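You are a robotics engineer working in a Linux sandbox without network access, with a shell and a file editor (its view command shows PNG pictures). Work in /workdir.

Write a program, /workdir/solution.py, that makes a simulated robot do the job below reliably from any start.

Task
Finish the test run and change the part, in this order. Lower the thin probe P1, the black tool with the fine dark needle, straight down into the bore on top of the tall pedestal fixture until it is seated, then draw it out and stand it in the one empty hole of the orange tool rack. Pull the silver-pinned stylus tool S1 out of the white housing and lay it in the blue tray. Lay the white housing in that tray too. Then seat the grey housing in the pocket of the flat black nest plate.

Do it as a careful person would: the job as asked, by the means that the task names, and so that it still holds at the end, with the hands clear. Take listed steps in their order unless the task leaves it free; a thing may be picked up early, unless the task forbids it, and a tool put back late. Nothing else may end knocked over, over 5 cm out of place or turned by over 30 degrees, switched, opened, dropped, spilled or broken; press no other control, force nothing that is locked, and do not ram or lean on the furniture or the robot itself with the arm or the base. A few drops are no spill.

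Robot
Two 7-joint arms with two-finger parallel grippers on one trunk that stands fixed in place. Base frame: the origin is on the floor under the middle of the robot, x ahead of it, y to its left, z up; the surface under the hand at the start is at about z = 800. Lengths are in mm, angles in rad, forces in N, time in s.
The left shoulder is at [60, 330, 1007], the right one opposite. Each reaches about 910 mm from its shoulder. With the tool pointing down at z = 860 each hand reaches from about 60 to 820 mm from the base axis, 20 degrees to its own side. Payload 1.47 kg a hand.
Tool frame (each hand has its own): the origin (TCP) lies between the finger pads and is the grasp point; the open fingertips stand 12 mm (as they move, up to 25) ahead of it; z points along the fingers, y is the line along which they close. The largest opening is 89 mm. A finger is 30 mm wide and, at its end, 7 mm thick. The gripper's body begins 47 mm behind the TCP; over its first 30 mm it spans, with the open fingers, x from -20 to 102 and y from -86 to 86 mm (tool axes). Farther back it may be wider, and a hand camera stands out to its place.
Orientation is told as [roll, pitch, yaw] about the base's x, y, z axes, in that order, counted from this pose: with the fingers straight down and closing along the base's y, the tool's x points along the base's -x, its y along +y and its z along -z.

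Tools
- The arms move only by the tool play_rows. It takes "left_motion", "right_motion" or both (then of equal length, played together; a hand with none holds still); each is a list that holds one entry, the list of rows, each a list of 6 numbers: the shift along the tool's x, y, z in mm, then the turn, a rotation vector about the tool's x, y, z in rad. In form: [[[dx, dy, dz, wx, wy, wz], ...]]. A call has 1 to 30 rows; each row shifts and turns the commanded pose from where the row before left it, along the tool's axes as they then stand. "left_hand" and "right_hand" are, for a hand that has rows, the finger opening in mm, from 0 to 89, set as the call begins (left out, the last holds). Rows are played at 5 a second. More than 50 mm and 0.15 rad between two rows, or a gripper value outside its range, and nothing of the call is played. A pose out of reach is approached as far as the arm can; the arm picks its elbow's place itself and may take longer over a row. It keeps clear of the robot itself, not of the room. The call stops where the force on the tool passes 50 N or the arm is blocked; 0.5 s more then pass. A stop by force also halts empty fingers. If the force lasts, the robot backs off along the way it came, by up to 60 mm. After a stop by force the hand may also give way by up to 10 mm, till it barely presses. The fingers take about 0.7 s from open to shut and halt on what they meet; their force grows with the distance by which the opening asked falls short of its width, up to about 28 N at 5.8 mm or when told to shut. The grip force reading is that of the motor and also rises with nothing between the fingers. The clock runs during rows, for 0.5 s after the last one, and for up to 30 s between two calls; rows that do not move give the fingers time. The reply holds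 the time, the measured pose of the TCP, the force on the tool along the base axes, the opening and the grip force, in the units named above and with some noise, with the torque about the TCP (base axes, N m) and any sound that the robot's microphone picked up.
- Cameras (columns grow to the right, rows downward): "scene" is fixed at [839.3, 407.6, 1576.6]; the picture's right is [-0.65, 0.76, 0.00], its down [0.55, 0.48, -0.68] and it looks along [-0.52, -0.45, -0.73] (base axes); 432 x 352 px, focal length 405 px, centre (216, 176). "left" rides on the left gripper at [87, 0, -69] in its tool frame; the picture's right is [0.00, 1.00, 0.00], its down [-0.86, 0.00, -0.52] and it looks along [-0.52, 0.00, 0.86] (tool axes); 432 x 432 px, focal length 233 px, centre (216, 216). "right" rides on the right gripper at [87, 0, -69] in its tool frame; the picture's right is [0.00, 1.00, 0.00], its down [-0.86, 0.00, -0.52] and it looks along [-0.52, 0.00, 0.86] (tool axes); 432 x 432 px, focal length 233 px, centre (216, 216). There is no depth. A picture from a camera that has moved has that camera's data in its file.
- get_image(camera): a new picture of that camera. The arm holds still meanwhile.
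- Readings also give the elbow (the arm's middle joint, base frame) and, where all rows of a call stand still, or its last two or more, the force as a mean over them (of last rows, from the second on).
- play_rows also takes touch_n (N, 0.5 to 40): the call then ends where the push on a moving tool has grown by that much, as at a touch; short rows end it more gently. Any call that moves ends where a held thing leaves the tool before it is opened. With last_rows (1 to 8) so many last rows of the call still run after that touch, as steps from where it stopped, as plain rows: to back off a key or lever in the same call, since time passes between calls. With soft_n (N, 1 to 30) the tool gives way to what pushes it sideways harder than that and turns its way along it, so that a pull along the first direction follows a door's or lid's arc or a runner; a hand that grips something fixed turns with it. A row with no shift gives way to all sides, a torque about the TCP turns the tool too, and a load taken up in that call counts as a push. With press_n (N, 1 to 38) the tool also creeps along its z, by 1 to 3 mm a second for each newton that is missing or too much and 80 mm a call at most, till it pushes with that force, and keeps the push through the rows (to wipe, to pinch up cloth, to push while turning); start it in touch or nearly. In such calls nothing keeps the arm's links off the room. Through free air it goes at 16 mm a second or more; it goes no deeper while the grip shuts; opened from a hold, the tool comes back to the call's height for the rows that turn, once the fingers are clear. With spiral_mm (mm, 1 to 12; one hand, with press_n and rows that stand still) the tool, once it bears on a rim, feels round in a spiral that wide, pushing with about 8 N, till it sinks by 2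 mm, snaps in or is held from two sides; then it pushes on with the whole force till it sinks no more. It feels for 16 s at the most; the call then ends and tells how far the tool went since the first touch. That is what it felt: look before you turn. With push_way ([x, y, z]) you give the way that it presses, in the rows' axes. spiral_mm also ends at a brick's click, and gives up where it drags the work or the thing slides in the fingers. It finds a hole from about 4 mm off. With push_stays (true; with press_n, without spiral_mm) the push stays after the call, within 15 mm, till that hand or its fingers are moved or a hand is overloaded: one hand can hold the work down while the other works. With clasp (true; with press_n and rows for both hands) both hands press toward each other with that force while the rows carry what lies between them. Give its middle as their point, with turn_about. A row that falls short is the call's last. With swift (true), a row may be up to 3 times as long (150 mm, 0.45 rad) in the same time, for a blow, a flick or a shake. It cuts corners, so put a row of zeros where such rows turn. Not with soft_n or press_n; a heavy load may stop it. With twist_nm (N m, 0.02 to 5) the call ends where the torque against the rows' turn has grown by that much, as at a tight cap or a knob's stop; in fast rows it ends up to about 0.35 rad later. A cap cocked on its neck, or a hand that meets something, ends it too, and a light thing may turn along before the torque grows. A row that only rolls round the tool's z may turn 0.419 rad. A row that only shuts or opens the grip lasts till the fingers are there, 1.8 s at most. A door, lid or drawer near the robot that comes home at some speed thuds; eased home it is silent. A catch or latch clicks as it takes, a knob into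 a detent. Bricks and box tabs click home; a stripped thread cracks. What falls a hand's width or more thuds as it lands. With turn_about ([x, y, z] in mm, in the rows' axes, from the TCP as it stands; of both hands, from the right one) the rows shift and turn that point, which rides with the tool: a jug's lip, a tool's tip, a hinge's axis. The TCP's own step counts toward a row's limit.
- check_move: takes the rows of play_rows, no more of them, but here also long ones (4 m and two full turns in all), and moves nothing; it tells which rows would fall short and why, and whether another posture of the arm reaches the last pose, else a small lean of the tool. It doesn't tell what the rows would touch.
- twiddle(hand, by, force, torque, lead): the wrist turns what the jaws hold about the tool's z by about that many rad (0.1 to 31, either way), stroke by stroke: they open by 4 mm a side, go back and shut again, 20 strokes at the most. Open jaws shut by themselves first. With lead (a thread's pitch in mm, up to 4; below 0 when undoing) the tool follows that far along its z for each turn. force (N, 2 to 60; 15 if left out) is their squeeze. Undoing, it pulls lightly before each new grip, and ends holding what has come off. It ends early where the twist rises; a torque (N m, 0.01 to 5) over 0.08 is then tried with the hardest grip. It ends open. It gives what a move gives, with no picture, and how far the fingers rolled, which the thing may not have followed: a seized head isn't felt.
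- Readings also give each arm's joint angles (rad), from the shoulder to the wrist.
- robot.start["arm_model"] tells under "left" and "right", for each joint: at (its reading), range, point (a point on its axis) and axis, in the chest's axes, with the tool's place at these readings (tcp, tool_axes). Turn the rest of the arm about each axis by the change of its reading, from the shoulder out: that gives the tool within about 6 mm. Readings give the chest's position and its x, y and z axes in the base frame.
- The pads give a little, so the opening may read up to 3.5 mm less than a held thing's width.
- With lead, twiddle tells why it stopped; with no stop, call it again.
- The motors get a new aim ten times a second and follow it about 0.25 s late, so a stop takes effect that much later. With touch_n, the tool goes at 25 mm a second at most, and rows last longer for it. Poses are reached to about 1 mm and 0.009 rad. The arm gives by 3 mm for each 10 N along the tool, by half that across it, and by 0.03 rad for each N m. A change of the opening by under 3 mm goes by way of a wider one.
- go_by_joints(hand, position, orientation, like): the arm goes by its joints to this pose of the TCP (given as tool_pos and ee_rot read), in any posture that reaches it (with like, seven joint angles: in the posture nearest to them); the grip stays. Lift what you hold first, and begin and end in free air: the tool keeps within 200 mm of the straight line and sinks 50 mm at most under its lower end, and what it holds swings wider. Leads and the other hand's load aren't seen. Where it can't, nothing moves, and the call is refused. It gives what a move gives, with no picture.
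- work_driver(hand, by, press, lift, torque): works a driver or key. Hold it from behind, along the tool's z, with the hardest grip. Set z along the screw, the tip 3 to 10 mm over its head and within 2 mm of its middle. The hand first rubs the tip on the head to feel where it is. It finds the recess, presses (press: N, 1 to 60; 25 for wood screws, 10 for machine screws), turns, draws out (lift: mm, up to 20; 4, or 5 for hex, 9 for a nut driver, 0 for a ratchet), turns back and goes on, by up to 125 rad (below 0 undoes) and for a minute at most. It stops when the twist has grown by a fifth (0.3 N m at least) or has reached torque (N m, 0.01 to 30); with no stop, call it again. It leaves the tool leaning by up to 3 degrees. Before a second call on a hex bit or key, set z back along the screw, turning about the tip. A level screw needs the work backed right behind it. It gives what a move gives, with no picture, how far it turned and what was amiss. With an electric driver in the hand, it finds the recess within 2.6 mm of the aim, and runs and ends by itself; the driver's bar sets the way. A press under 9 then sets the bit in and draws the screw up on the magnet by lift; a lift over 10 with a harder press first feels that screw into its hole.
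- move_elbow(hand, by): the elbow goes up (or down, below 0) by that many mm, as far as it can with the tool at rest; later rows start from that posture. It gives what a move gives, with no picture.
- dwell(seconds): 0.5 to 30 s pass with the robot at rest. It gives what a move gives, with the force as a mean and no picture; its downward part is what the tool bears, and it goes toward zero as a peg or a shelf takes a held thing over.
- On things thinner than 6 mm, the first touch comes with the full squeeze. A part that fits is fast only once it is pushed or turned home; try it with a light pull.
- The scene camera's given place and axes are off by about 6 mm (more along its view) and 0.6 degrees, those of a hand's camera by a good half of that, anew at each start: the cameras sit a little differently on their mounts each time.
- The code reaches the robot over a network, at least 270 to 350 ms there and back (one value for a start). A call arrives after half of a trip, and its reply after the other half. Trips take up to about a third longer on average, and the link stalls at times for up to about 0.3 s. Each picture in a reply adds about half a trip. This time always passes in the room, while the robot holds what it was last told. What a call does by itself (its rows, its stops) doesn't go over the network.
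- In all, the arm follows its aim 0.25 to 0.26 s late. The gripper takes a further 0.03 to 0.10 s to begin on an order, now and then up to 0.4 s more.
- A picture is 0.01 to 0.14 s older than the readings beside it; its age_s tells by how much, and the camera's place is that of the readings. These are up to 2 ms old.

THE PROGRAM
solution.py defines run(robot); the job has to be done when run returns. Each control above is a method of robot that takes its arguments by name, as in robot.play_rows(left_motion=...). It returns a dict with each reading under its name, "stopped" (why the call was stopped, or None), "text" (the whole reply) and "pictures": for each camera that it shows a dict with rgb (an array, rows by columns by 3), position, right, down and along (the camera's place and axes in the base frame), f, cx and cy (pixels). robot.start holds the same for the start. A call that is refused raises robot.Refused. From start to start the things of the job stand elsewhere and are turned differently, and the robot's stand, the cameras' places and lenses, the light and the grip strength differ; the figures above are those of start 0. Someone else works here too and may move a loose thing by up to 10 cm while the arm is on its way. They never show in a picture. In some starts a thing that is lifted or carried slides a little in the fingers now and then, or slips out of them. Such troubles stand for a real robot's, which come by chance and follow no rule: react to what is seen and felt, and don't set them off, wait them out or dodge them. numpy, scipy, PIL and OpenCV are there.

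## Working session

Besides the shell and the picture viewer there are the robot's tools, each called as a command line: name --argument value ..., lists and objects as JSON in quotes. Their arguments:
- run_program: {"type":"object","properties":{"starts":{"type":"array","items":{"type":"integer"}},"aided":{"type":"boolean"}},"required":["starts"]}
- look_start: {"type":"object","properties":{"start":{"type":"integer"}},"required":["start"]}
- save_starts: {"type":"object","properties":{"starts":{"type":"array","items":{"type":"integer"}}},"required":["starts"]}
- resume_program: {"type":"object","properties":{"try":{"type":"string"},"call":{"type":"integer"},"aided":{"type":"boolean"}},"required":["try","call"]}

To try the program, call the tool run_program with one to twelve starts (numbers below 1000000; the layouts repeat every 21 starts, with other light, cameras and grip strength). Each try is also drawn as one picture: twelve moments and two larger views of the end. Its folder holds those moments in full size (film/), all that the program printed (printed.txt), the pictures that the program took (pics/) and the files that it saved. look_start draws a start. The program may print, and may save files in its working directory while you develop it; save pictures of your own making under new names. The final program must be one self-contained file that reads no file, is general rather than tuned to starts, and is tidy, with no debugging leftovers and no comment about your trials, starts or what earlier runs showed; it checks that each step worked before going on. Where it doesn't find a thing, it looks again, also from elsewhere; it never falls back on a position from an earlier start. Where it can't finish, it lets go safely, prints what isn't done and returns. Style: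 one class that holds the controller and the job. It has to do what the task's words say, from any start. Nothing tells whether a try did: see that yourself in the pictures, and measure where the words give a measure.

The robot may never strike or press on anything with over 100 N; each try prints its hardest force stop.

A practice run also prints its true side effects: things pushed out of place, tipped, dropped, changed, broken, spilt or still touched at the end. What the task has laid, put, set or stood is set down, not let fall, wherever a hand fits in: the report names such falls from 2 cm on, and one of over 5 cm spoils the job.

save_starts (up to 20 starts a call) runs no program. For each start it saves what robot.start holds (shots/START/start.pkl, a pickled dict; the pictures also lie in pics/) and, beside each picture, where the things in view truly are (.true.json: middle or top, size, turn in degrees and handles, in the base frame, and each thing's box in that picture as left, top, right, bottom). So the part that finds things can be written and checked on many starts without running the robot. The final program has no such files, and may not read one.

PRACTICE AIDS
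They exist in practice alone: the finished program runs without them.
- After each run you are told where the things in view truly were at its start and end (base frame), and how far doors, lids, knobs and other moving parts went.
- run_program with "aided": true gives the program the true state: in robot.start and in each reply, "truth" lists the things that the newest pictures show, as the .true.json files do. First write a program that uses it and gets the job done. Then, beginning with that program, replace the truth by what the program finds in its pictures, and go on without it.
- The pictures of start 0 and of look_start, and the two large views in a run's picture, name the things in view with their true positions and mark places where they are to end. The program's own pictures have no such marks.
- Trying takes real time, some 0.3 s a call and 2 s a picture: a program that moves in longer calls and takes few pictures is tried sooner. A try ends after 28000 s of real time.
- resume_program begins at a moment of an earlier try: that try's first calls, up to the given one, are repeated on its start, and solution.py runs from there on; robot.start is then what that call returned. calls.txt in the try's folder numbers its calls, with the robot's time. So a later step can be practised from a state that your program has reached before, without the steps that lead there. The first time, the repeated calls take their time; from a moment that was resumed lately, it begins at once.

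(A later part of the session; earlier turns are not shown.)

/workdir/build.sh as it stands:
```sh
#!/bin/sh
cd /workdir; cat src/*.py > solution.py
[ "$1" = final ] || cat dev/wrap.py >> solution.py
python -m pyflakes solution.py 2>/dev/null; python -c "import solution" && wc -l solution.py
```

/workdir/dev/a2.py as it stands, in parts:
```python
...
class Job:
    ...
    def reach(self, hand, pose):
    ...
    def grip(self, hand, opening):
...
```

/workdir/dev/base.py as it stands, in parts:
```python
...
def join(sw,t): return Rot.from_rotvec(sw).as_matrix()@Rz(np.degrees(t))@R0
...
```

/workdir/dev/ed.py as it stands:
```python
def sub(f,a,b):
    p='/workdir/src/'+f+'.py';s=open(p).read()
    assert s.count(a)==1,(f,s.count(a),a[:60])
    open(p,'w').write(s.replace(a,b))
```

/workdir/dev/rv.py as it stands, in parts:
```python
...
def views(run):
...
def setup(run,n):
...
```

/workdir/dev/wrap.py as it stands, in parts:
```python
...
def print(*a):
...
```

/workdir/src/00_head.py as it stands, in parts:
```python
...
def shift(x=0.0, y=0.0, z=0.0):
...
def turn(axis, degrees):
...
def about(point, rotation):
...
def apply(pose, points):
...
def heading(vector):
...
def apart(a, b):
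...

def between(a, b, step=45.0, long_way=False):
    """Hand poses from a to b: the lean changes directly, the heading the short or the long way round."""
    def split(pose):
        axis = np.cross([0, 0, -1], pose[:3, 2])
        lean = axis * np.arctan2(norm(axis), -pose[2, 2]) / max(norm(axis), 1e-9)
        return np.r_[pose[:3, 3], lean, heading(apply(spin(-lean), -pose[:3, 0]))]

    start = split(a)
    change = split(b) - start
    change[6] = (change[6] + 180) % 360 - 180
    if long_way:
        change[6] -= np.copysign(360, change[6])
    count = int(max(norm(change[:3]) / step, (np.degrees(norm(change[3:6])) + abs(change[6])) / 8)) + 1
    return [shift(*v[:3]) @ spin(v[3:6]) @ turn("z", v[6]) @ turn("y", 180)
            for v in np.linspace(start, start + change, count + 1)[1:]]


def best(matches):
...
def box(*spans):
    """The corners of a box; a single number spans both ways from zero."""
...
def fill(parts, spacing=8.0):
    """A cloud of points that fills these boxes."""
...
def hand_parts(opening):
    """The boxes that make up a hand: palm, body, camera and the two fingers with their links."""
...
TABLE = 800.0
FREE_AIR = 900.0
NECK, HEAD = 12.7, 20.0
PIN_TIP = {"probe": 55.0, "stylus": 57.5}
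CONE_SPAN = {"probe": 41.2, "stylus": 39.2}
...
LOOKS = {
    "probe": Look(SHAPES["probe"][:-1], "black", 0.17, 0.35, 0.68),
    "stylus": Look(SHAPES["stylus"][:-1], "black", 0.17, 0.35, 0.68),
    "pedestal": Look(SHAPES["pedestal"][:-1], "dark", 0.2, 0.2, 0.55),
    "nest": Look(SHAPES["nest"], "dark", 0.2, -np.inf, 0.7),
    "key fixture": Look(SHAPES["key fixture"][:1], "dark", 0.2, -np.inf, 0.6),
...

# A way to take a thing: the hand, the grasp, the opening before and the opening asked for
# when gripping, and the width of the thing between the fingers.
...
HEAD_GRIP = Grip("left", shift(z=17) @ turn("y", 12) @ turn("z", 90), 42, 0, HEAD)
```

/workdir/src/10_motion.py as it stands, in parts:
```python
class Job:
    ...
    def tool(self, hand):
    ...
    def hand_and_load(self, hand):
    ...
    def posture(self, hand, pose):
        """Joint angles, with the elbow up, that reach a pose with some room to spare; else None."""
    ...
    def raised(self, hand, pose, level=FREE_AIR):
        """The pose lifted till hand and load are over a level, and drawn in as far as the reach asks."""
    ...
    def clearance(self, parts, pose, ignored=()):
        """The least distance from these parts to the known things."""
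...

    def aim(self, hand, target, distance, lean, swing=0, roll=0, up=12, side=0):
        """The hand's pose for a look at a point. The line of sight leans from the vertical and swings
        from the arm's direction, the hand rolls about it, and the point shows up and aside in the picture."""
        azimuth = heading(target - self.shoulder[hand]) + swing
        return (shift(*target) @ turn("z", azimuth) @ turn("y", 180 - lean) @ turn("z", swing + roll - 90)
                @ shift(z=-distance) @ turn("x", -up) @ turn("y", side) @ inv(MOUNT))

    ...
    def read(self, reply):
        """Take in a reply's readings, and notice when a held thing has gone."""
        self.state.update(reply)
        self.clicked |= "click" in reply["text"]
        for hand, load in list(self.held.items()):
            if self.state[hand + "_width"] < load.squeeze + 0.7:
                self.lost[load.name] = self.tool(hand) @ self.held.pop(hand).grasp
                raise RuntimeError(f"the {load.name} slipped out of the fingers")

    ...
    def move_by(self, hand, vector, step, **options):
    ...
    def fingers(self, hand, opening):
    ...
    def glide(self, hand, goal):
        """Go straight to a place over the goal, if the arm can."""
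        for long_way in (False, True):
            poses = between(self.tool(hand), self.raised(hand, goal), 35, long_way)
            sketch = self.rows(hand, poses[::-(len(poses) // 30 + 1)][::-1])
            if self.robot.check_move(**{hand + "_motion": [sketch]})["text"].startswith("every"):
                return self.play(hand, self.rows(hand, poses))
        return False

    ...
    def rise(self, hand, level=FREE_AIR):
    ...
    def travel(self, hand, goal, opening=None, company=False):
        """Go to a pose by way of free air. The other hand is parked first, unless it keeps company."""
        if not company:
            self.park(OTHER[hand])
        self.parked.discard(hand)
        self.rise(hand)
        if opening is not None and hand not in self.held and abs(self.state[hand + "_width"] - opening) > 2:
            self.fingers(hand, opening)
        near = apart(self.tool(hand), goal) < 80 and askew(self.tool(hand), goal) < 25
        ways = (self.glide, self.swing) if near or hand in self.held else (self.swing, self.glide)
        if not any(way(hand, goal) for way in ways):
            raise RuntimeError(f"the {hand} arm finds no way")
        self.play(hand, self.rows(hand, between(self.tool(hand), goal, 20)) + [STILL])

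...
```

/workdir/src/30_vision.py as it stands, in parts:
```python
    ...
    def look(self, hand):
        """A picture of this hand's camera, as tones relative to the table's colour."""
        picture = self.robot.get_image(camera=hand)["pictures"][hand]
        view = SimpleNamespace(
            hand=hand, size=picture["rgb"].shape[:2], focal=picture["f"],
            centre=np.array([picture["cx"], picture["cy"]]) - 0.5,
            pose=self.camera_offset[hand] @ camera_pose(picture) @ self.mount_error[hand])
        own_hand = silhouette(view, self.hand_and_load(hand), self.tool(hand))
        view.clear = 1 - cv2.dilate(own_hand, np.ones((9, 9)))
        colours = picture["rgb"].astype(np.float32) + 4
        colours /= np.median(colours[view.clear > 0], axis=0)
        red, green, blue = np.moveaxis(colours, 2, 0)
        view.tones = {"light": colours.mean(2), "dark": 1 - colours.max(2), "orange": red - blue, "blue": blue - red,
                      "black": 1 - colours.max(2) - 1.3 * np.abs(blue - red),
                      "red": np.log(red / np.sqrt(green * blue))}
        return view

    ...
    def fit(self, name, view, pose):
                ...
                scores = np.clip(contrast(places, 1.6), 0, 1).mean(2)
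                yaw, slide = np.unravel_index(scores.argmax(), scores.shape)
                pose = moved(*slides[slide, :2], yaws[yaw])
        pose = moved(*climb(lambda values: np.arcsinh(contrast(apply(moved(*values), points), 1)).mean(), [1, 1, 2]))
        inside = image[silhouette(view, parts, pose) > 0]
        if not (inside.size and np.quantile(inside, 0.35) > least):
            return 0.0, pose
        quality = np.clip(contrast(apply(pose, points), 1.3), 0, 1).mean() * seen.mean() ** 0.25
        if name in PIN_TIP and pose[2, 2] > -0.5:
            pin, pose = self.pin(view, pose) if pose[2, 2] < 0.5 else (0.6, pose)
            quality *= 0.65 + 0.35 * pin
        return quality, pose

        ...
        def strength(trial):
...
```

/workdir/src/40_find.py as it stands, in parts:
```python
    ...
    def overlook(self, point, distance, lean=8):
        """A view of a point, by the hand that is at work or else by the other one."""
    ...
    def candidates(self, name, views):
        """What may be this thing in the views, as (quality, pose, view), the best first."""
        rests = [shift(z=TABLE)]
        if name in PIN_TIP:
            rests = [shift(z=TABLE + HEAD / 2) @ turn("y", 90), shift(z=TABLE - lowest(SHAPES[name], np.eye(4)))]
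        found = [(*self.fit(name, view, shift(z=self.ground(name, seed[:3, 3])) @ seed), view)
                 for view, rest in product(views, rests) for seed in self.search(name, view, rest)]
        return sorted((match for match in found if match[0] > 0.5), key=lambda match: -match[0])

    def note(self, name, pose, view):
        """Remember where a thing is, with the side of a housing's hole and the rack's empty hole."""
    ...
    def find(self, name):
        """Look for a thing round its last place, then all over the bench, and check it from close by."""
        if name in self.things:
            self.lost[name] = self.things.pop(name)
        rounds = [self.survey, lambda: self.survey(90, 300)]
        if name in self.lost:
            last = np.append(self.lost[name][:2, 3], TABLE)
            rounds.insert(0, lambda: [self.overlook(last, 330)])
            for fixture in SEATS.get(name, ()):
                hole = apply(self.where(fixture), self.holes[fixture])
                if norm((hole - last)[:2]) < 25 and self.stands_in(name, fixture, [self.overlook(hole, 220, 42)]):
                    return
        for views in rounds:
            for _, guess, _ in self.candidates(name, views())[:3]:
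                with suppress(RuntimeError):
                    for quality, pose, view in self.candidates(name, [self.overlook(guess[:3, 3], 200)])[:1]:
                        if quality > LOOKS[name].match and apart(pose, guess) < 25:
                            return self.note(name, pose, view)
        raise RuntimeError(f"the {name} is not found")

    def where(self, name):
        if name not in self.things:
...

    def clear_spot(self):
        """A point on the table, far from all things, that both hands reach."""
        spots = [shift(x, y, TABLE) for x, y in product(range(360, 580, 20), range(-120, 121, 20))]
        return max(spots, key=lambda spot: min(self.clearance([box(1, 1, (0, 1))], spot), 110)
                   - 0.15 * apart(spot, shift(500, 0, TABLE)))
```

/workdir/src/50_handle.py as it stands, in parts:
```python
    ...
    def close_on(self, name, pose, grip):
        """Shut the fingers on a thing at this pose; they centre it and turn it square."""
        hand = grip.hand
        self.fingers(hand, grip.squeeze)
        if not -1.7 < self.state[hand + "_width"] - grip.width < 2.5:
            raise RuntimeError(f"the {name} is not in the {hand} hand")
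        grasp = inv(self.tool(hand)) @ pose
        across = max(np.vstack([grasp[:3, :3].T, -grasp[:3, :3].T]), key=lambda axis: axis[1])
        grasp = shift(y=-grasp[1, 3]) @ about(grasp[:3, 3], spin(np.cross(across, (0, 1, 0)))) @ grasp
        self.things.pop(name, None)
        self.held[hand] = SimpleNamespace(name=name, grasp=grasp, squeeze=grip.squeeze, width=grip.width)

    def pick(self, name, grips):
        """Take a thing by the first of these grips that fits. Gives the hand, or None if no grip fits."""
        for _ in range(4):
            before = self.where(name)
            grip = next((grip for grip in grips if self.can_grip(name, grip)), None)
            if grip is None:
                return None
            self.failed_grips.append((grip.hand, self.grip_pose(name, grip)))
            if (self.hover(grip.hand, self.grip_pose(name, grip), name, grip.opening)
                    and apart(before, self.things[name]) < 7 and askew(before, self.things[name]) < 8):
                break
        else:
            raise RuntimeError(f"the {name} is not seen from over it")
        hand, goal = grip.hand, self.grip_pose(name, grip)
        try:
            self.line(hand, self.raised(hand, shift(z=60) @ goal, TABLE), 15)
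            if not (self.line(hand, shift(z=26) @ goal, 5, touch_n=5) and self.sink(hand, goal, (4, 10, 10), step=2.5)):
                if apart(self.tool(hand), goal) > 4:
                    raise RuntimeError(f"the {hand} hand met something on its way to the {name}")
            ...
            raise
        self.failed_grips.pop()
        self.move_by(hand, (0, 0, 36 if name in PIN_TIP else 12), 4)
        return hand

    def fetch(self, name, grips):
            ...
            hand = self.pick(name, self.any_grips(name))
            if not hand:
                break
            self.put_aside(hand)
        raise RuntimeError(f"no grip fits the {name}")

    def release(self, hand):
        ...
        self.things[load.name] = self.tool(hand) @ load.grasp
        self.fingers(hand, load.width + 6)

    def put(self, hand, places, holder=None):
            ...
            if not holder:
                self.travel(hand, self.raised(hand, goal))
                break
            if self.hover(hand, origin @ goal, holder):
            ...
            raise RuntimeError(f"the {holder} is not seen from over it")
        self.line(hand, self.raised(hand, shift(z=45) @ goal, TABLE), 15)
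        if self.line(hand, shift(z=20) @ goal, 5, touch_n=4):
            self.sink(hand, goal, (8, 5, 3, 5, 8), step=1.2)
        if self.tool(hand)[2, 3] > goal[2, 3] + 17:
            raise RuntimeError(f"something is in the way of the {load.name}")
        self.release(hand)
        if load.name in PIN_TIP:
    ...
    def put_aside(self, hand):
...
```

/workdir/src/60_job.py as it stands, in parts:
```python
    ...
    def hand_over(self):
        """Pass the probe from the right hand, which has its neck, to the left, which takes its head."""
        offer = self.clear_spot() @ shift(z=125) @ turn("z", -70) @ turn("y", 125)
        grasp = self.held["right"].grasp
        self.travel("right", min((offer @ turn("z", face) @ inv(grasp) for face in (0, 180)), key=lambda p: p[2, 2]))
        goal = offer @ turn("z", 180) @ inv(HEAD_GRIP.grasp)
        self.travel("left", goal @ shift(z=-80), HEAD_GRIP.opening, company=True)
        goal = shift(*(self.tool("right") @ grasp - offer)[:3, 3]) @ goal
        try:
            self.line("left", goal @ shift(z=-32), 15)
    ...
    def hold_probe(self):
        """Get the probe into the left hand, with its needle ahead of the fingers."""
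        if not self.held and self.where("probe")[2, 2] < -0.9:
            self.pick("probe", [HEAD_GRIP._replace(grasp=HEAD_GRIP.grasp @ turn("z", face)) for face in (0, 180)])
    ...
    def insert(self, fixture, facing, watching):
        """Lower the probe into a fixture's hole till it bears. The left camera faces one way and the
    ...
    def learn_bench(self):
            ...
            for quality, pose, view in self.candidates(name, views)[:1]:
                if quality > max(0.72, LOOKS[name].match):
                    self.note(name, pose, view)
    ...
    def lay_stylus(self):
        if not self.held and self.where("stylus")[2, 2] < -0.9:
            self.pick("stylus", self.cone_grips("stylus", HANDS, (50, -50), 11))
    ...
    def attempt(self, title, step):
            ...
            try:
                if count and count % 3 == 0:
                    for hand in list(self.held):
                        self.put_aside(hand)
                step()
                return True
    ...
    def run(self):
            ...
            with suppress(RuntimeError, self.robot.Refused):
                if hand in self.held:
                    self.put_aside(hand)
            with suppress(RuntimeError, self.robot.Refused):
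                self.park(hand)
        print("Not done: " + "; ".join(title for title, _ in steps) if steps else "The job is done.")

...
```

View /workdir/dev/v.png

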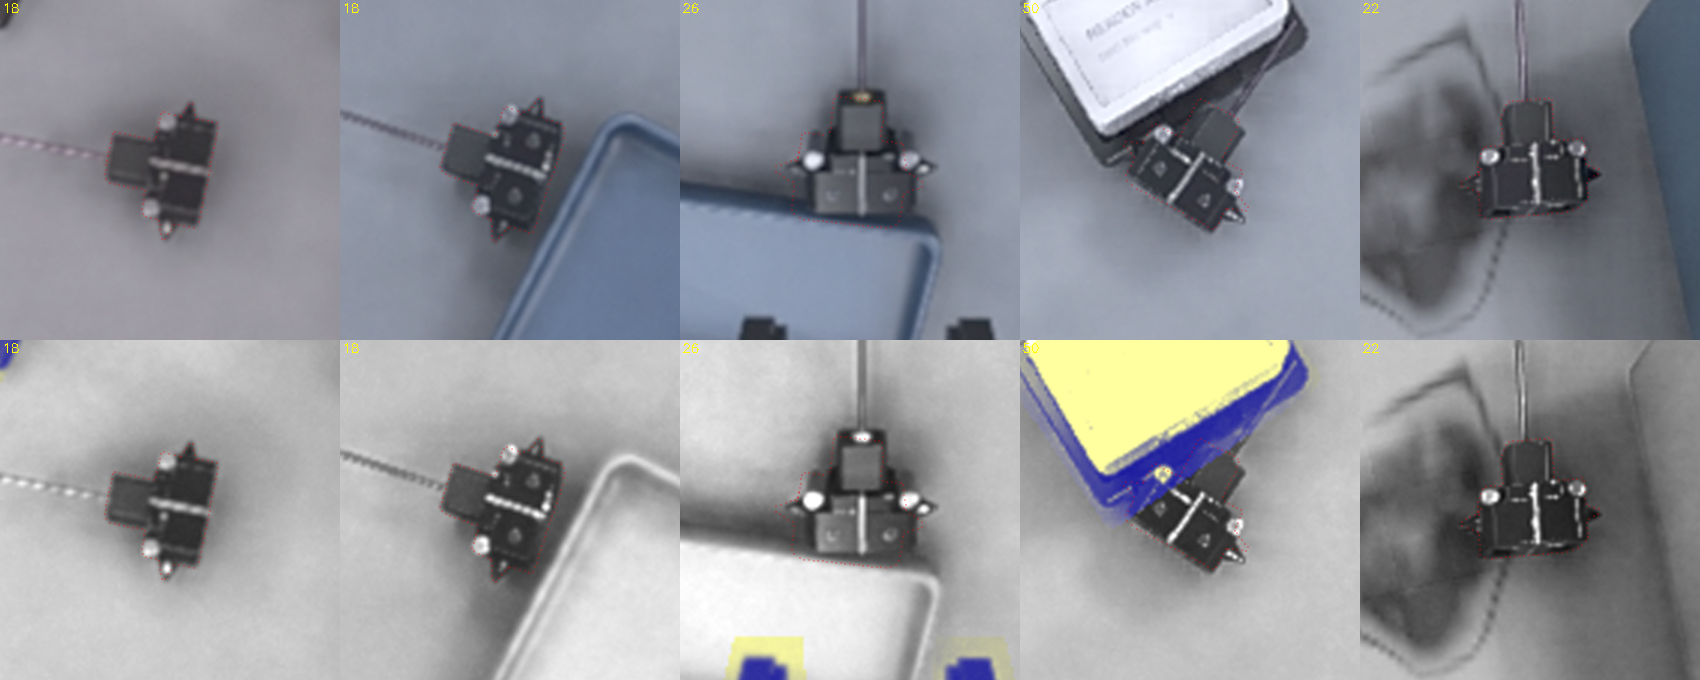

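```bash
cd /workdir && python - <<'EOF'
import sys;sys.path.insert(0,'dev')
from ed import sub
sub('30_vision','''        return best((strength(pose @ turn("x", yaw)) - abs(yaw) / 100, pose @ turn("x", yaw)) for yaw in range(-6, 7))
''','''        trials = {yaw: pose @ about((0, 0, 8), turn("x", yaw)) for yaw in range(-9, 10)}
        return best((strength(trial) - abs(yaw) / 100, trial) for yaw, trial in trials.items())
''')
EOF
cd dev; cat > t10.py <<'EOF'
from rv import *
import rv
from multiprocessing import Pool
C=[('017_start0','stylus',(41,42,43,46,47,48,49),(400,-242,91)),('022_start4','probe',(17,18),(603,-55,106)),('022_start4','probe',(21,22,29),(575,5,95)),
('023_start7','probe',(17,18),(603,-55,106)),('023_start7','probe',(21,22,23,24,25,26),(530,234,74)),('023_start8','probe',(17,18,19,20,21,22,23),(718,-520,-9)),
('023_start9','probe',(17,18,19,21,22,23,24,25,27),(450,-237,9)),('023_start9','probe',(49,50,51,53,54,55,56,57,58,59,160),(645,-60,-68)),('023_start17','probe',(17,18),(453,146,74))]
def work(a):
    var,(run,name,ns,t)=a;out=[]
    for n in ns:
        j,v=setup(run,n);j.things.pop(name,None)
        if run<'02':j.things['key fixture']=shift(700,284,800)@turn('z',90)
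        if var[0]: v.tones['black']=-np.log((1-v.tones['black']+var[0])/(1+var[0]))
        LOOKS[name]=LOOKS[name]._replace(step=var[1],inside=var[2])
        c=j.candidates(name,[v]);ok=lambda p:norm(p[:2,3]-t[:2])<8 and abs(p[2,2])<.5 and abs((heading(p[:3,2])-t[2]+180)%360-180)<15
        out.append([max([q for q,p,_ in c if f(p)],default=0) for f in (ok,lambda p:not ok(p) and norm(p[:2,3]-t[:2])<15,lambda p:norm(p[:2,3]-t[:2])>=15)])
    return out
V=[(0,.17,.35),(.1,.25,.5),(.1,.17,.55)]
with Pool(2) as P: R=P.map(work,[(v,c) for c in C for v in V])
for i,c in enumerate(C):
    for k,n in enumerate(c[2]): print(c[0],n,' | '.join(' '.join('%2.0f'%(100*x) for x in R[i*len(V)+m][k]) for m in range(len(V))))
EOF
OMP_NUM_THREADS=1 python t10.py
```

```text
017_start0 41 78 54  0 | 87 57  0 | 92 65  0
017_start0 42 90 64  0 | 96 64  0 | 97 68  0
017_start0 43 83 50 52 | 92 50  0 | 95 62  0
017_start0 46 88 61  0 | 95 63 65 | 98 67  0
017_start0 47  0 63 60 | 97 75  0 | 99 78  0
017_start0 48  0  0  0 |  0  0  0 |  0  0  0
017_start0 49  0  0  0 |  0  0  0 |  0  0  0
022_start4 17 78 55  0 | 78 63  0 | 80 68  0
022_start4 18 79 58  0 | 81 59  0 | 82 65  0
022_start4 21 80 59  0 | 81 58  0 | 82 59  0
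022_start4 22 77 55  0 | 78 58  0 | 79 67  0
022_start4 29 75 55  0 | 78 57  0 | 81 63  0
023_start7 17 72 53  0 | 71 52  0 | 72 57  0
023_start7 18 68 57  0 | 69 61  0 | 70 68  0
023_start7 21  0  0  0 |  0  0  0 |  0  0  0
023_start7 22  0  0  0 |  0  0  0 |  0  0  0
023_start7 23  0  0  0 |  0  0  0 |  0  0  0
023_start7 24 92 59  0 | 92 59  0 | 93 65  0
023_start7 25 85 55  0 | 86 55  0 | 88 72  0
023_start7 26 79  0  0 | 80 52  0 | 82 56  0
023_start8 17  0  0  0 |  0  0  0 |  0  0  0
023_start8 18  0  0  0 |  0 55  0 |  0  0  0
023_start8 19  0  0 66 |  0  0 66 |  0  0 68
023_start8 20  0  0  0 |  0  0  0 |  0  0  0
023_start8 21  0  0  0 |  0  0  0 |  0  0  0
023_start8 22  0  0  0 | 59 51  0 | 64 59 53
023_start8 23  0  0  0 | 59 54  0 | 64  0 54
023_start9 17  0 51 58 |  0  0  0 |  0  0  0
023_start9 18 64  0  0 | 70 54  0 | 66 57  0
023_start9 19 62  0  0 | 69 52  0 | 73 58  0
023_start9 21 85 67 51 | 86 70 51 | 88 75 54
023_start9 22 63 63 63 | 68 64  0 | 75 69  0
023_start9 23  0  0  0 |  0  0  0 |  0  0  0
023_start9 24  0  0  0 |  0  0  0 |  0  0  0
023_start9 25 69  0  0 | 75 57  0 | 78 63  0
023_start9 27 69 66  0 | 72 69  0 | 74 73  0
023_start9 49 61 60  0 | 60 60  0 | 62 68  0
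023_start9 50 58 51  0 | 58  0  0 | 60 55  0
023_start9 51 57  0  0 | 58 50  0 | 61 55  0
023_start9 53  0  0  0 |  0  0  0 |  0  0 53
023_start9 54  0  0 59 |  0  0  0 |  0  0  0
023_start9 55  0  0  0 |  0  0  0 |  0  0  0
023_start9 56 63  0  0 | 61 63  0 | 63 68  0
023_start9 57 57  0  0 | 57  0  0 | 60 54  0
023_start9 58  0  0  0 |  0  0  0 |  0  0 58
023_start9 59  0  0  0 |  0  0  0 |  0  0 60
023_start9 160  0  0  0 |  0  0  0 |  0  0  0
023_start17 17 73 62  0 | 86 64  0 | 86 69  0
023_start17 18 82  0  0 | 84 52  0 | 86 60  0
```

```bash
cd /workdir && python - <<'EOF'
import sys;sys.path.insert(0,'dev')
from ed import sub
sub('30_vision','"black": 1 - colours.max(2) - 1.3 * np.abs(blue - red),','"black": np.log(1.1 / (0.1 + colours.max(2) + 1.3 * np.abs(blue - red))),')
sub('00_head','SHAPES["probe"][:-1], "black", 0.17, 0.35, 0.68','SHAPES["probe"][:-1], "black", 0.25, 0.44, 0.52')
sub('00_head','"black", 0.17, 0.35, 0.68','"black", 0.25, 0.44, 0.52')
sub('00_head','FREE_AIR = 900.0\n','FREE_AIR = 900.0\nCARRYING_GAP = 20.0\n')
sub('00_head','''# A way to take''','''SURE_MATCH = 0.78

# A way to take''')
sub('00_head','''}

SURE_MATCH''','''}
SURE_MATCH''')
sub('40_find','''        return sorted((match for match in found if match[0] > 0.5), key=lambda match: -match[0])
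''','''        kept = []
        for match in sorted(found, key=lambda match: -match[0]):
            if match[0] > 0.45 and all(apart(match[1], better[1]) > 25 for better in kept):
                kept.append(match)
        return kept
''')
sub('40_find','''        for views in rounds:
            for _, guess, _ in self.candidates(name, views())[:3]:
                with suppress(RuntimeError):
                    for quality, pose, view in self.candidates(name, [self.overlook(guess[:3, 3], 200)])[:1]:
                        if quality > LOOKS[name].match and apart(pose, guess) < 25:
                            return self.note(name, pose, view)
''','''        for views in rounds:
            matches = []
            for _, guess, _ in self.candidates(name, views())[:3]:
                with suppress(RuntimeError):
                    if best(matches)[0] < SURE_MATCH:
                        matches += self.candidates(name, [self.overlook(guess[:3, 3], 200)])
            if best(matches)[0] > LOOKS[name].match:
                return self.note(name, *best(matches)[1:])
''')
sub('60_job','if quality > max(0.72, LOOKS[name].match):','if quality > SURE_MATCH:')
sub('40_find','''    def clear_spot(self):
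        """A point on the table, far from all things, that both hands reach."""
''','''    def clear_spot(self, cost=lambda spot: 0):
        """A point on the table, far from all things, that both hands reach."""
''')
sub('40_find','- 0.15 * apart(spot, shift(500, 0, TABLE)))','- 0.15 * apart(spot, shift(500, 0, TABLE)) - cost(spot))')
sub('10_motion','''    def aim(self''','''    def lift_needed(self, cloud):
        """How far these points must rise (or may sink) to pass over the table and the things on it."""
        floor = np.where(np.abs(cloud[:, 1]) < 440, TABLE, FREE_AIR)
        for name, pose in self.things.items():
            corners = apply(pose, np.vstack(self.shapes[name]))
            beside = (cloud - cloud.clip(corners.min(0), corners.max(0)))[:, :2]
            floor = np.maximum(floor, corners[:, 2].max() * (norm(beside, axis=1) < CARRYING_GAP))
        return (floor + CARRYING_GAP - cloud[:, 2]).max()

    def low_route(self, hand, poses):
        """A route through these poses that keeps the load low, so that it cannot fall far."""
        cloud, poses = fill(self.hand_and_load(hand)), [self.tool(hand)] + poses
        least = np.array([pose[2, 3] + self.lift_needed(apply(pose, cloud)) for pose in poses])
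        least = ndimage.maximum_filter1d(least, 3)
        least[[0, -1]] = np.maximum(least[[0, -1]], (poses[0][2, 3], poses[-1][2, 3]))
        route = poses[:1]
        for index, pose in enumerate(poses):
            height = (least - 20 * np.abs(np.arange(len(poses)) - index)).max()
            route += between(route[-1], shift(z=height - pose[2, 3]) @ pose, 30)
        return route[1:]

    def aim(self''')
sub('10_motion','''            poses = between(self.tool(hand), self.raised(hand, goal), 35, long_way)
''','''            if hand in self.held:
                poses = self.low_route(hand, between(self.tool(hand), goal, 20, long_way))
            else:
                poses = between(self.tool(hand), self.raised(hand, goal), 35, long_way)
''')
sub('10_motion','''        self.rise(hand)
        if opening is not None and hand not in self.held and abs(self.state[hand + "_width"] - opening) > 2:
            self.fingers(hand, opening)
''','''        if hand not in self.held:
            self.rise(hand)
            if opening is not None and abs(self.state[hand + "_width"] - opening) > 2:
                self.fingers(hand, opening)
''')
sub('50_handle','''        self.move_by(hand, (0, 0, 36 if name in PIN_TIP else 12), 4)
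''','''        self.move_by(hand, (0, 0, 40 if standing(before) else 12), 4)
''')
sub('00_head','''def between(''','''def standing(pose):
    """Whether a tool in this pose stands with its pin down."""
    return pose[2, 2] < -0.9


def between(''')
sub('60_job','self.where("probe")[2, 2] < -0.9','standing(self.where("probe"))')
sub('60_job','self.where("stylus")[2, 2] < -0.9','standing(self.where("stylus"))')
sub('30_vision','if name in PIN_TIP and pose[2, 2] > -0.5:','if name in PIN_TIP and not standing(pose):')
sub('50_handle','''            if not hand:
                break
            self.put_aside(hand)
''','''            if not hand:
                break
            self.held[hand].makeshift = True
            self.put_aside(hand)
''')
sub('50_handle','''SimpleNamespace(name=name, grasp=grasp, squeeze=grip.squeeze, width=grip.width)''','''SimpleNamespace(name=name, grasp=grasp, squeeze=grip.squeeze, width=grip.width,
                                          makeshift=False)''')
sub('60_job','''                if count and count % 3 == 0:
                    for hand in list(self.held):
                        self.put_aside(hand)
''','''                for hand, load in list(self.held.items()):
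                    if load.makeshift or (count and count % 3 == 0):
                        self.put_aside(hand)
''')
sub('50_handle','self.fingers(hand, load.width + 6)','self.fingers(hand, max(load.width + 6, 26))')
sub('50_handle','''        if self.tool(hand)[2, 3] > goal[2, 3] + 17:
            raise RuntimeError(f"something is in the way of the {load.name}")
''','')
sub('50_handle','''                self.travel(hand, self.raised(hand, goal))
''','''                self.travel(hand, shift(z=50) @ goal)
''')
sub('50_handle','self.raised(hand, shift(z=45) @ goal, TABLE), 15)','self.raised(hand, shift(z=50) @ goal, TABLE), 15)')
sub('60_job','''        offer = self.clear_spot() @ shift(z=125) @ turn("z", -70) @ turn("y", 125)
        grasp = self.held["right"].grasp
        self.travel("right", min((offer @ turn("z", face) @ inv(grasp) for face in (0, 180)), key=lambda p: p[2, 2]))
        goal = offer @ turn("z", 180) @ inv(HEAD_GRIP.grasp)
        self.travel("left", goal @ shift(z=-80), HEAD_GRIP.opening, company=True)
        goal = shift(*(self.tool("right") @ grasp - offer)[:3, 3]) @ goal
''','''        offer, grasp = turn("z", -70) @ turn("y", 125), self.held["right"].grasp
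        giving = min((offer @ turn("z", face) @ inv(grasp) for face in (0, 180)), key=lambda pose: pose[2, 2])
        taking = offer @ turn("z", 180) @ inv(HEAD_GRIP.grasp)
        hands = np.vstack([apply(pose, fill(hand_parts(56), 20)) for pose in (giving, taking, taking @ shift(z=-80))])
        spot = self.clear_spot(lambda spot: self.lift_needed(apply(spot, hands)))
        spot = shift(z=self.lift_needed(apply(spot, hands))) @ spot
        self.travel("right", spot @ giving)
        self.travel("left", spot @ taking @ shift(z=-80), HEAD_GRIP.opening, company=True)
        goal = shift(*(self.tool("right") @ grasp)[:3, 3]) @ taking
''')
EOF
cd dev; cat > t11.py <<'EOF'
from rv import *
offer=turn("z", -70) @ turn("y", 125);grasp=shift(-28,0,16.7)@turn('y',90)
giving = min((offer @ turn("z", face) @ inv(grasp) for face in (0, 180)), key=lambda pose: pose[2, 2]);taking = offer @ turn("z", 180) @ inv(HEAD_GRIP.grasp)
hands = np.vstack([apply(pose, fill(hand_parts(56), 20)) for pose in (giving, taking, taking @ shift(z=-80))])
for run in sorted(glob.glob('../runs/02[23]*')):
    j,v=setup(run[8:],16);j.things.pop('probe',0);t=time.time()
    s=j.clear_spot(lambda spot: j.lift_needed(apply(spot, hands)));s=shift(z=j.lift_needed(apply(s,hands)))@s
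    print(run[8:],j.things['tray'][:2,3].round(),s[:3,3],'clear %.0f'%j.clearance([box(1,1,(0,1))],shift(*s[:2,3],800)),'%.1f'%(time.time()-t),j.posture('left',s@taking) is not None,j.posture('right',s@giving) is not None)
for y in range(-120,121,40): print(y,[''.join('x.'[j.posture(h,p) is not None] for h,p in (('left',shift(x,y,855)@taking),('left',shift(x,y,940)@taking@shift(z=-80)),('right',shift(x,y,855)@giving))) for x in range(360,580,40)])
EOF
python t11.py
```

```text
022_start0 [ 399. -179.] [ 540.   -100.    854.86] clear 104 0.3 True True
022_start1 [ 451. -180.] [540.     0.   866.78] clear 108 0.3 True True
022_start2 [ 452. -131.] [540.    40.   856.26] clear 99 0.2 True True
022_start4 [ 401. -229.] [480.   -40.   875.72] clear 112 0.2 True True
023_start10 [ 400. -180.] [ 540.   -100.    854.86] clear 103 0.2 True True
023_start17 [ 399. -180.] [480.     0.   866.78] clear 104 0.2 True True
023_start4 [ 402. -230.] [480.   -40.   875.72] clear 112 0.2 True True
023_start5 [ 448. -229.] [540.   -40.   866.78] clear 117 0.3 True True
023_start6 [ 399. -180.] [ 540.   -100.    854.86] clear 105 0.2 True True
023_start7 [ 399. -230.] [480.   -40.   875.72] clear 113 0.2 True True
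023_start8 [ 400. -130.] [540.   -40.   854.86] clear 104 0.2 True True
023_start9 [ 399. -179.] [ 540.   -100.    854.86] clear 105 0.2 True True
-120 ['...', '...', '...', '...', '...', '...']
-80 ['...', '...', '...', '...', '...', '...']
-40 ['...', '...', '...', '...', '...', '...']
0 ['...', '...', '...', '...', '...', '...']
40 ['...', '...', '...', '...', '...', '...']
80 ['...', '...', '...', '...', '...', '...']
120 ['...', '...', '...', '...', '...', '...']
```

```bash
cd /workdir; ./build.sh
```

```text
1197 solution.py
```

run_program --starts '[7,8,9,11,12,13]'

```text
start 7: the program ran to its end; ended at 815 s after 461 calls; force stops 0; side effects: none; picture: runs/029_start7/film.png
truly, at the start (base frame, mm): thin probe tool middle [597.0, -33.0, 810.0], turned -164.0 degrees; pedestal fixture bore top [647.0, 41.0, 850.0], turned -90.0 degrees; left tool rack hole top [400.0, 204.0, 804.0], turned -90.0 degrees; stylus tool middle [689.0, -144.0, 843.0], turned -84.0 degrees; blue parts tray top [400.0, -230.0, 803.0], turned -90.0 degrees; reader housing middle [684.0, -128.0, 814.0], turned -90.0 degrees; reader housing middle [219.0, 82.0, 807.0], turned 7.0 degrees; nest plate pocket top [684.0, -128.0, 807.0], turned -90.0 degrees; stylus tool middle [400.0, 96.0, 838.0], turned -90.0 degrees; thick probe tool middle [400.0, 149.0, 837.0], turned -90.0 degrees; tool rack middle [400.0, 150.0, 820.0], turned -90.0 degrees; parts tray middle [400.0, -230.0, 807.0], turned -90.0 degrees; pedestal fixture middle [647.0, 41.0, 841.0], turned -90.0 degrees
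truly, at the end (base frame, mm): thin probe tool middle [400.0, 203.0, 837.0], turned -45.0 degrees; pedestal fixture bore top [647.0, 41.0, 850.0], turned -90.0 degrees; left tool rack hole top [400.0, 204.0, 804.0], turned -90.0 degrees; stylus tool middle [400.0, -271.0, 814.0], turned 1.0 degrees; blue parts tray top [400.0, -230.0, 803.0], turned -90.0 degrees; reader housing middle [400.0, -192.0, 811.0], turned 90.0 degrees; reader housing middle [686.0, -127.0, 814.0], turned 90.0 degrees; nest plate pocket top [686.0, -128.0, 807.0], turned -90.0 degrees; memory card middle [268.0, -640.0, 820.0], turned -90.0 degrees; parts tray middle [400.0, -230.0, 807.0], turned -90.0 degrees; memory card middle [240.0, -640.0, 820.0], turned -90.0 degrees; memory card middle [212.0, -640.0, 820.0], turned -90.0 degrees; card stand middle [240.0, -640.0, 807.0], turned -90.0 degrees; thick probe tool middle [400.0, 149.0, 837.0], turned -90.0 degrees; tool rack middle [400.0, 150.0, 820.0], turned -90.0 degrees; stylus tool middle [400.0, 96.0, 838.0], turned -90.0 degrees
truly, parts that move: slotted core turns from 0 (shut) to 90 (open) degrees: 0 at the start, 0 to 0 on the way, 0 at the end
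While seating probe P1 in the pedestal's bore: the probe is not in the right hand
While laying stylus S1 in the tray: the stylus slipped out of the fingers
While laying stylus S1 in the tray: the stylus is not seen from over it
While laying the white housing in the tray: the white housing slipped out of the fingers
While seating the grey housing in the nest plate: the grey housing slipped out of the fingers
The job is done.

start 8: the program ran to its end; ended at 588 s after 331 calls; force stops 0; side effects: none; picture: runs/029_start8/film.png
truly, at the start (base frame, mm): thin probe tool middle [597.0, 67.0, 810.0], turned -164.0 degrees; pedestal fixture bore top [647.0, 141.0, 850.0], turned -90.0 degrees; left tool rack hole top [400.0, 304.0, 804.0], turned -90.0 degrees; stylus tool middle [689.0, -44.0, 843.0], turned -84.0 degrees; blue parts tray top [400.0, -130.0, 803.0], turned -90.0 degrees; reader housing middle [684.0, -28.0, 814.0], turned -90.0 degrees; reader housing middle [421.0, 61.0, 807.0], turned -154.0 degrees; nest plate pocket top [684.0, -28.0, 807.0], turned -90.0 degrees; stylus tool middle [400.0, 196.0, 838.0], turned -90.0 degrees; thick probe tool middle [400.0, 249.0, 837.0], turned -90.0 degrees; tool rack middle [400.0, 250.0, 820.0], turned -90.0 degrees; pedestal fixture middle [647.0, 141.0, 841.0], turned -90.0 degrees; parts tray middle [400.0, -130.0, 807.0], turned -90.0 degrees; key tool middle [700.0, 344.0, 850.0], turned -90.0 degrees; rotary fixture middle [700.0, 334.0, 820.0], turned -90.0 degrees; nest plate middle [684.0, -28.0, 805.0], turned -90.0 degrees
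truly, at the end (base frame, mm): thin probe tool middle [400.0, 304.0, 837.0], turned -45.0 degrees; pedestal fixture bore top [647.0, 141.0, 850.0], turned -90.0 degrees; left tool rack hole top [400.0, 304.0, 804.0], turned -90.0 degrees; stylus tool middle [401.0, -169.0, 814.0], turned 179.0 degrees; blue parts tray top [400.0, -130.0, 803.0], turned -90.0 degrees; reader housing middle [400.0, -93.0, 811.0], turned 90.0 degrees; reader housing middle [685.0, -27.0, 814.0], turned 89.0 degrees; nest plate pocket top [685.0, -27.0, 807.0], turned -90.0 degrees; thick probe tool middle [400.0, 249.0, 837.0], turned -90.0 degrees; memory card middle [268.0, -540.0, 820.0], turned -90.0 degrees; memory card middle [240.0, -540.0, 820.0], turned -90.0 degrees; memory card middle [212.0, -540.0, 820.0], turned -90.0 degrees; card stand middle [240.0, -540.0, 807.0], turned -90.0 degrees; tool rack middle [400.0, 250.0, 820.0], turned -90.0 degrees; stylus tool middle [400.0, 196.0, 838.0], turned -90.0 degrees; first block dowel pin middle [290.0, -650.0, 825.0], slid to 0.0 (shut 0.0, open 12.0)
truly, parts that move: slotted core turns from 0 (shut) to 90 (open) degrees: 0 at the start, 0 to 0 on the way, 0 at the end; first block dowel pin slides from 0 (shut) to 12 (open) mm: 0 at the start, 0 to 0 on the way, 0 at the end
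While seating probe P1 in the pedestal's bore: the probe slipped out of the fingers
While seating probe P1 in the pedestal's bore: the probe is not in the right hand
The job is done.

start 9: the program ran to its end; ended at 390 s after 199 calls; force stops 0; side effects: none; picture: runs/029_start9/film.png
truly, at the start (base frame, mm): thin probe tool middle [597.0, 17.0, 810.0], turned -164.0 degrees; pedestal fixture bore top [647.0, 91.0, 850.0], turned -90.0 degrees; left tool rack hole top [400.0, 254.0, 804.0], turned -90.0 degrees; stylus tool middle [689.0, -94.0, 843.0], turned -84.0 degrees; blue parts tray top [400.0, -180.0, 803.0], turned -90.0 degrees; reader housing middle [684.0, -77.0, 814.0], turned -90.0 degrees; reader housing middle [416.0, -22.0, 807.0], turned 88.0 degrees; nest plate pocket top [684.0, -77.0, 807.0], turned -90.0 degrees; stylus tool middle [400.0, 146.0, 838.0], turned -90.0 degrees; thick probe tool middle [400.0, 199.0, 837.0], turned -90.0 degrees; tool rack middle [400.0, 200.0, 820.0], turned -90.0 degrees; parts tray middle [400.0, -180.0, 807.0], turned -90.0 degrees; pedestal fixture middle [647.0, 91.0, 841.0], turned -90.0 degrees; key tool middle [700.0, 294.0, 850.0], turned -90.0 degrees
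truly, at the end (base frame, mm): thin probe tool middle [441.0, 138.0, 811.0], turned 20.0 degrees; pedestal fixture bore top [647.0, 92.0, 850.0], turned -90.0 degrees; left tool rack hole top [400.0, 254.0, 804.0], turned -90.0 degrees; stylus tool middle [689.0, -94.0, 843.0], turned -84.0 degrees; blue parts tray top [399.0, -180.0, 803.0], turned -91.0 degrees; reader housing middle [684.0, -77.0, 814.0], turned -90.0 degrees; reader housing middle [416.0, -22.0, 807.0], turned 88.0 degrees; nest plate pocket top [684.0, -77.0, 807.0], turned -90.0 degrees; memory card middle [268.0, -590.0, 820.0], turned -90.0 degrees; memory card middle [240.0, -590.0, 820.0], turned -90.0 degrees; thick probe tool middle [400.0, 199.0, 837.0], turned -90.0 degrees; memory card middle [212.0, -590.0, 820.0], turned -90.0 degrees; card stand middle [240.0, -590.0, 807.0], turned -90.0 degrees; tool rack middle [400.0, 200.0, 820.0], turned -90.0 degrees; stylus tool middle [399.0, 146.0, 838.0], turned -90.0 degrees; first block dowel pin middle [290.0, -700.0, 825.0], slid to 0.0 (shut 0.0, open 12.0)
truly, parts that move: slotted core turns from 0 (shut) to 90 (open) degrees: 0 at the start, 0 to 0 on the way, 0 at the end; first block dowel pin slides from 0 (shut) to 12 (open) mm: 0 at the start, 0 to 0 on the way, 0 at the end
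While seating probe P1 in the pedestal's bore: the probe slipped out of the fingers
While standing P1 in the rack: the probe slipped out of the fingers
While standing P1 in the rack: no grip fits the probe
While standing P1 in the rack: no grip fits the probe
While standing P1 in the rack: no grip fits the probe
While standing P1 in the rack: no grip fits the probe
While standing P1 in the rack: no grip fits the probe
While standing P1 in the rack: no grip fits the probe
While standing P1 in the rack: no grip fits the probe
While standing P1 in the rack: no grip fits the probe
While standing P1 in the rack: no grip fits the probe
Not done: standing P1 in the rack; laying stylus S1 in the tray; laying the white housing in the tray; seating the grey housing in the nest plate

start 11: the program ran to its end; ended at 504 s after 273 calls; force stops 0; side effects: none; picture: runs/029_start11/film.png
truly, at the start (base frame, mm): thin probe tool middle [597.0, -33.0, 810.0], turned -164.0 degrees; pedestal fixture bore top [647.0, 41.0, 850.0], turned -90.0 degrees; left tool rack hole top [400.0, 204.0, 804.0], turned -90.0 degrees; stylus tool middle [689.0, -144.0, 843.0], turned -84.0 degrees; blue parts tray top [400.0, -230.0, 803.0], turned -90.0 degrees; reader housing middle [684.0, -127.0, 814.0], turned -90.0 degrees; reader housing middle [286.0, 35.0, 807.0], turned -115.0 degrees; nest plate pocket top [684.0, -127.0, 807.0], turned -90.0 degrees; stylus tool middle [400.0, 96.0, 838.0], turned -90.0 degrees; thick probe tool middle [400.0, 149.0, 837.0], turned -90.0 degrees; tool rack middle [400.0, 150.0, 820.0], turned -90.0 degrees; parts tray middle [400.0, -230.0, 807.0], turned -90.0 degrees; pedestal fixture middle [647.0, 41.0,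 841.0], turned -90.0 degrees
truly, at the end (base frame, mm): thin probe tool middle [401.0, 203.0, 837.0], turned -45.0 degrees; pedestal fixture bore top [647.0, 42.0, 850.0], turned -90.0 degrees; left tool rack hole top [400.0, 204.0, 804.0], turned -90.0 degrees; stylus tool middle [399.0, -271.0, 814.0], turned -179.0 degrees; blue parts tray top [400.0, -231.0, 803.0], turned -90.0 degrees; reader housing middle [400.0, -193.0, 811.0], turned 90.0 degrees; reader housing middle [684.0, -128.0, 814.0], turned 89.0 degrees; nest plate pocket top [684.0, -128.0, 807.0], turned -90.0 degrees; memory card middle [268.0, -640.0, 820.0], turned -90.0 degrees; parts tray middle [400.0, -231.0, 807.0], turned -90.0 degrees; memory card middle [240.0, -640.0, 820.0], turned -90.0 degrees; memory card middle [212.0, -640.0, 820.0], turned -90.0 degrees; card stand middle [240.0, -640.0, 807.0], turned -90.0 degrees; thick probe tool middle [400.0, 149.0, 837.0], turned -90.0 degrees; hex peg middle [410.0, 715.0, 834.0], turned -90.0 degrees; tool rack middle [400.0, 150.0, 820.0], turned -90.0 degrees
truly, parts that move: slotted core turns from 0 (shut) to 90 (open) degrees: 0 at the start, 0 to 0 on the way, 0 at the end
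The job is done.

start 12: the program ran to its end; ended at 597 s after 336 calls; force stops 0; side effects: none; picture: runs/029_start12/film.png
truly, at the start (base frame, mm): thin probe tool middle [597.0, -33.0, 810.0], turned -164.0 degrees; pedestal fixture bore top [647.0, 41.0, 850.0], turned -90.0 degrees; left tool rack hole top [400.0, 204.0, 804.0], turned -90.0 degrees; stylus tool middle [689.0, -144.0, 843.0], turned -84.0 degrees; blue parts tray top [400.0, -230.0, 803.0], turned -90.0 degrees; reader housing middle [684.0, -128.0, 814.0], turned -90.0 degrees; reader housing middle [274.0, 26.0, 807.0], turned 15.0 degrees; nest plate pocket top [684.0, -128.0, 807.0], turned -90.0 degrees; thick probe tool middle [400.0, 149.0, 837.0], turned -90.0 degrees; parts tray middle [400.0, -230.0, 807.0], turned -90.0 degrees; stylus tool middle [400.0, 96.0, 838.0], turned -90.0 degrees; tool rack middle [400.0, 150.0, 820.0], turned -90.0 degrees; nest plate middle [684.0, -128.0, 805.0], turned -90.0 degrees; pedestal fixture middle [647.0, 41.0, 841.0], turned -90.0 degrees; key tool middle [700.0, 244.0, 850.0], turned -90.0 degrees
truly, at the end (base frame, mm): thin probe tool middle [400.0, 205.0, 837.0], turned -45.0 degrees; pedestal fixture bore top [645.0, 41.0, 850.0], turned -90.0 degrees; left tool rack hole top [400.0, 204.0, 804.0], turned -90.0 degrees; stylus tool middle [400.0, -270.0, 814.0], turned 179.0 degrees; blue parts tray top [400.0, -230.0, 803.0], turned -90.0 degrees; reader housing middle [400.0, -193.0, 811.0], turned 90.0 degrees; reader housing middle [683.0, -127.0, 814.0], turned 89.0 degrees; nest plate pocket top [684.0, -127.0, 807.0], turned -90.0 degrees; memory card middle [268.0, -640.0, 820.0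], turned -90.0 degrees; parts tray middle [400.0, -230.0, 807.0], turned -90.0 degrees; memory card middle [240.0, -640.0, 820.0], turned -90.0 degrees; memory card middle [212.0, -640.0, 820.0], turned -90.0 degrees; card stand middle [240.0, -640.0, 807.0], turned -90.0 degrees; thick probe tool middle [400.0, 149.0, 837.0], turned -90.0 degrees; hex peg middle [410.0, 715.0, 834.0], turned -90.0 degrees; tool rack middle [400.0, 150.0, 820.0], turned -90.0 degrees
truly, parts that move: slotted core turns from 0 (shut) to 90 (open) degrees: 0 at the start, 0 to 0 on the way, 0 at the end
While seating the grey housing in the nest plate: the grey housing slipped out of the fingers
While seating the grey housing in the nest plate: the grey housing is not felt
The job is done.

start 13: the program ran to its end; ended at 839 s after 470 calls; force stops 0; side effects: none; picture: runs/029_start13/film.png
truly, at the start (base frame, mm): thin probe tool middle [597.0, 67.0, 810.0], turned -164.0 degrees; pedestal fixture bore top [647.0, 141.0, 850.0], turned -90.0 degrees; left tool rack hole top [400.0, 304.0, 804.0], turned -90.0 degrees; stylus tool middle [689.0, -44.0, 843.0], turned -84.0 degrees; blue parts tray top [400.0, -130.0, 803.0], turned -90.0 degrees; reader housing middle [684.0, -28.0, 814.0], turned -90.0 degrees; reader housing middle [374.0, 101.0, 807.0], turned -33.0 degrees; nest plate pocket top [684.0, -28.0, 807.0], turned -90.0 degrees; parts tray middle [400.0, -130.0, 807.0], turned -90.0 degrees; stylus tool middle [400.0, 196.0, 838.0], turned -90.0 degrees; thick probe tool middle [400.0, 249.0, 837.0], turned -90.0 degrees; tool rack middle [400.0, 250.0, 820.0], turned -90.0 degrees; nest plate middle [684.0, -28.0, 805.0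], turned -90.0 degrees; pedestal fixture middle [647.0, 141.0, 841.0], turned -90.0 degrees
truly, at the end (base frame, mm): thin probe tool middle [400.0, 304.0, 837.0], turned -45.0 degrees; pedestal fixture bore top [646.0, 142.0, 850.0], turned -90.0 degrees; left tool rack hole top [400.0, 304.0, 804.0], turned -90.0 degrees; stylus tool middle [399.0, -170.0, 814.0], turned -179.0 degrees; blue parts tray top [400.0, -130.0, 803.0], turned -90.0 degrees; reader housing middle [399.0, -93.0, 811.0], turned 90.0 degrees; reader housing middle [682.0, -39.0, 814.0], turned 86.0 degrees; nest plate pocket top [683.0, -38.0, 807.0], turned -93.0 degrees; memory card middle [268.0, -540.0, 820.0], turned -90.0 degrees; thick probe tool middle [400.0, 249.0, 837.0], turned -90.0 degrees; memory card middle [240.0, -540.0, 820.0], turned -90.0 degrees; memory card middle [212.0, -540.0, 820.0], turned -90.0 degrees; card stand middle [240.0, -540.0, 807.0], turned -90.0 degrees; tool rack middle [400.0, 250.0, 820.0], turned -90.0 degrees; stylus tool middle [400.0, 196.0, 838.0], turned -90.0 degrees; first block dowel pin middle [290.0, -650.0, 825.0], slid to 0.0 (shut 0.0, open 12.0)
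truly, parts that move: slotted core turns from 0 (shut) to 90 (open) degrees: 0 at the start, 0 to 0 on the way, 0 at the end; scale power key slides from 0 (shut) to 1 (open) mm: -0 at the start, -0 to -0 on the way, -0 at the end; first block dowel pin slides from 0 (shut) to 12 (open) mm: 0 at the start, 0 to 0 on the way, 0 at the end
While seating probe P1 in the pedestal's bore: the probe is not in the right hand
While standing P1 in the rack: the probe slipped out of the fingers
While laying the white housing in the tray: the white housing slipped out of the fingers
While laying the white housing in the tray: the white housing slipped out of the fingers
While seating the grey housing in the nest plate: the grey housing slipped out of the fingers
While seating the grey housing in the nest plate: the grey housing slipped out of the fingers
The job is done.
```

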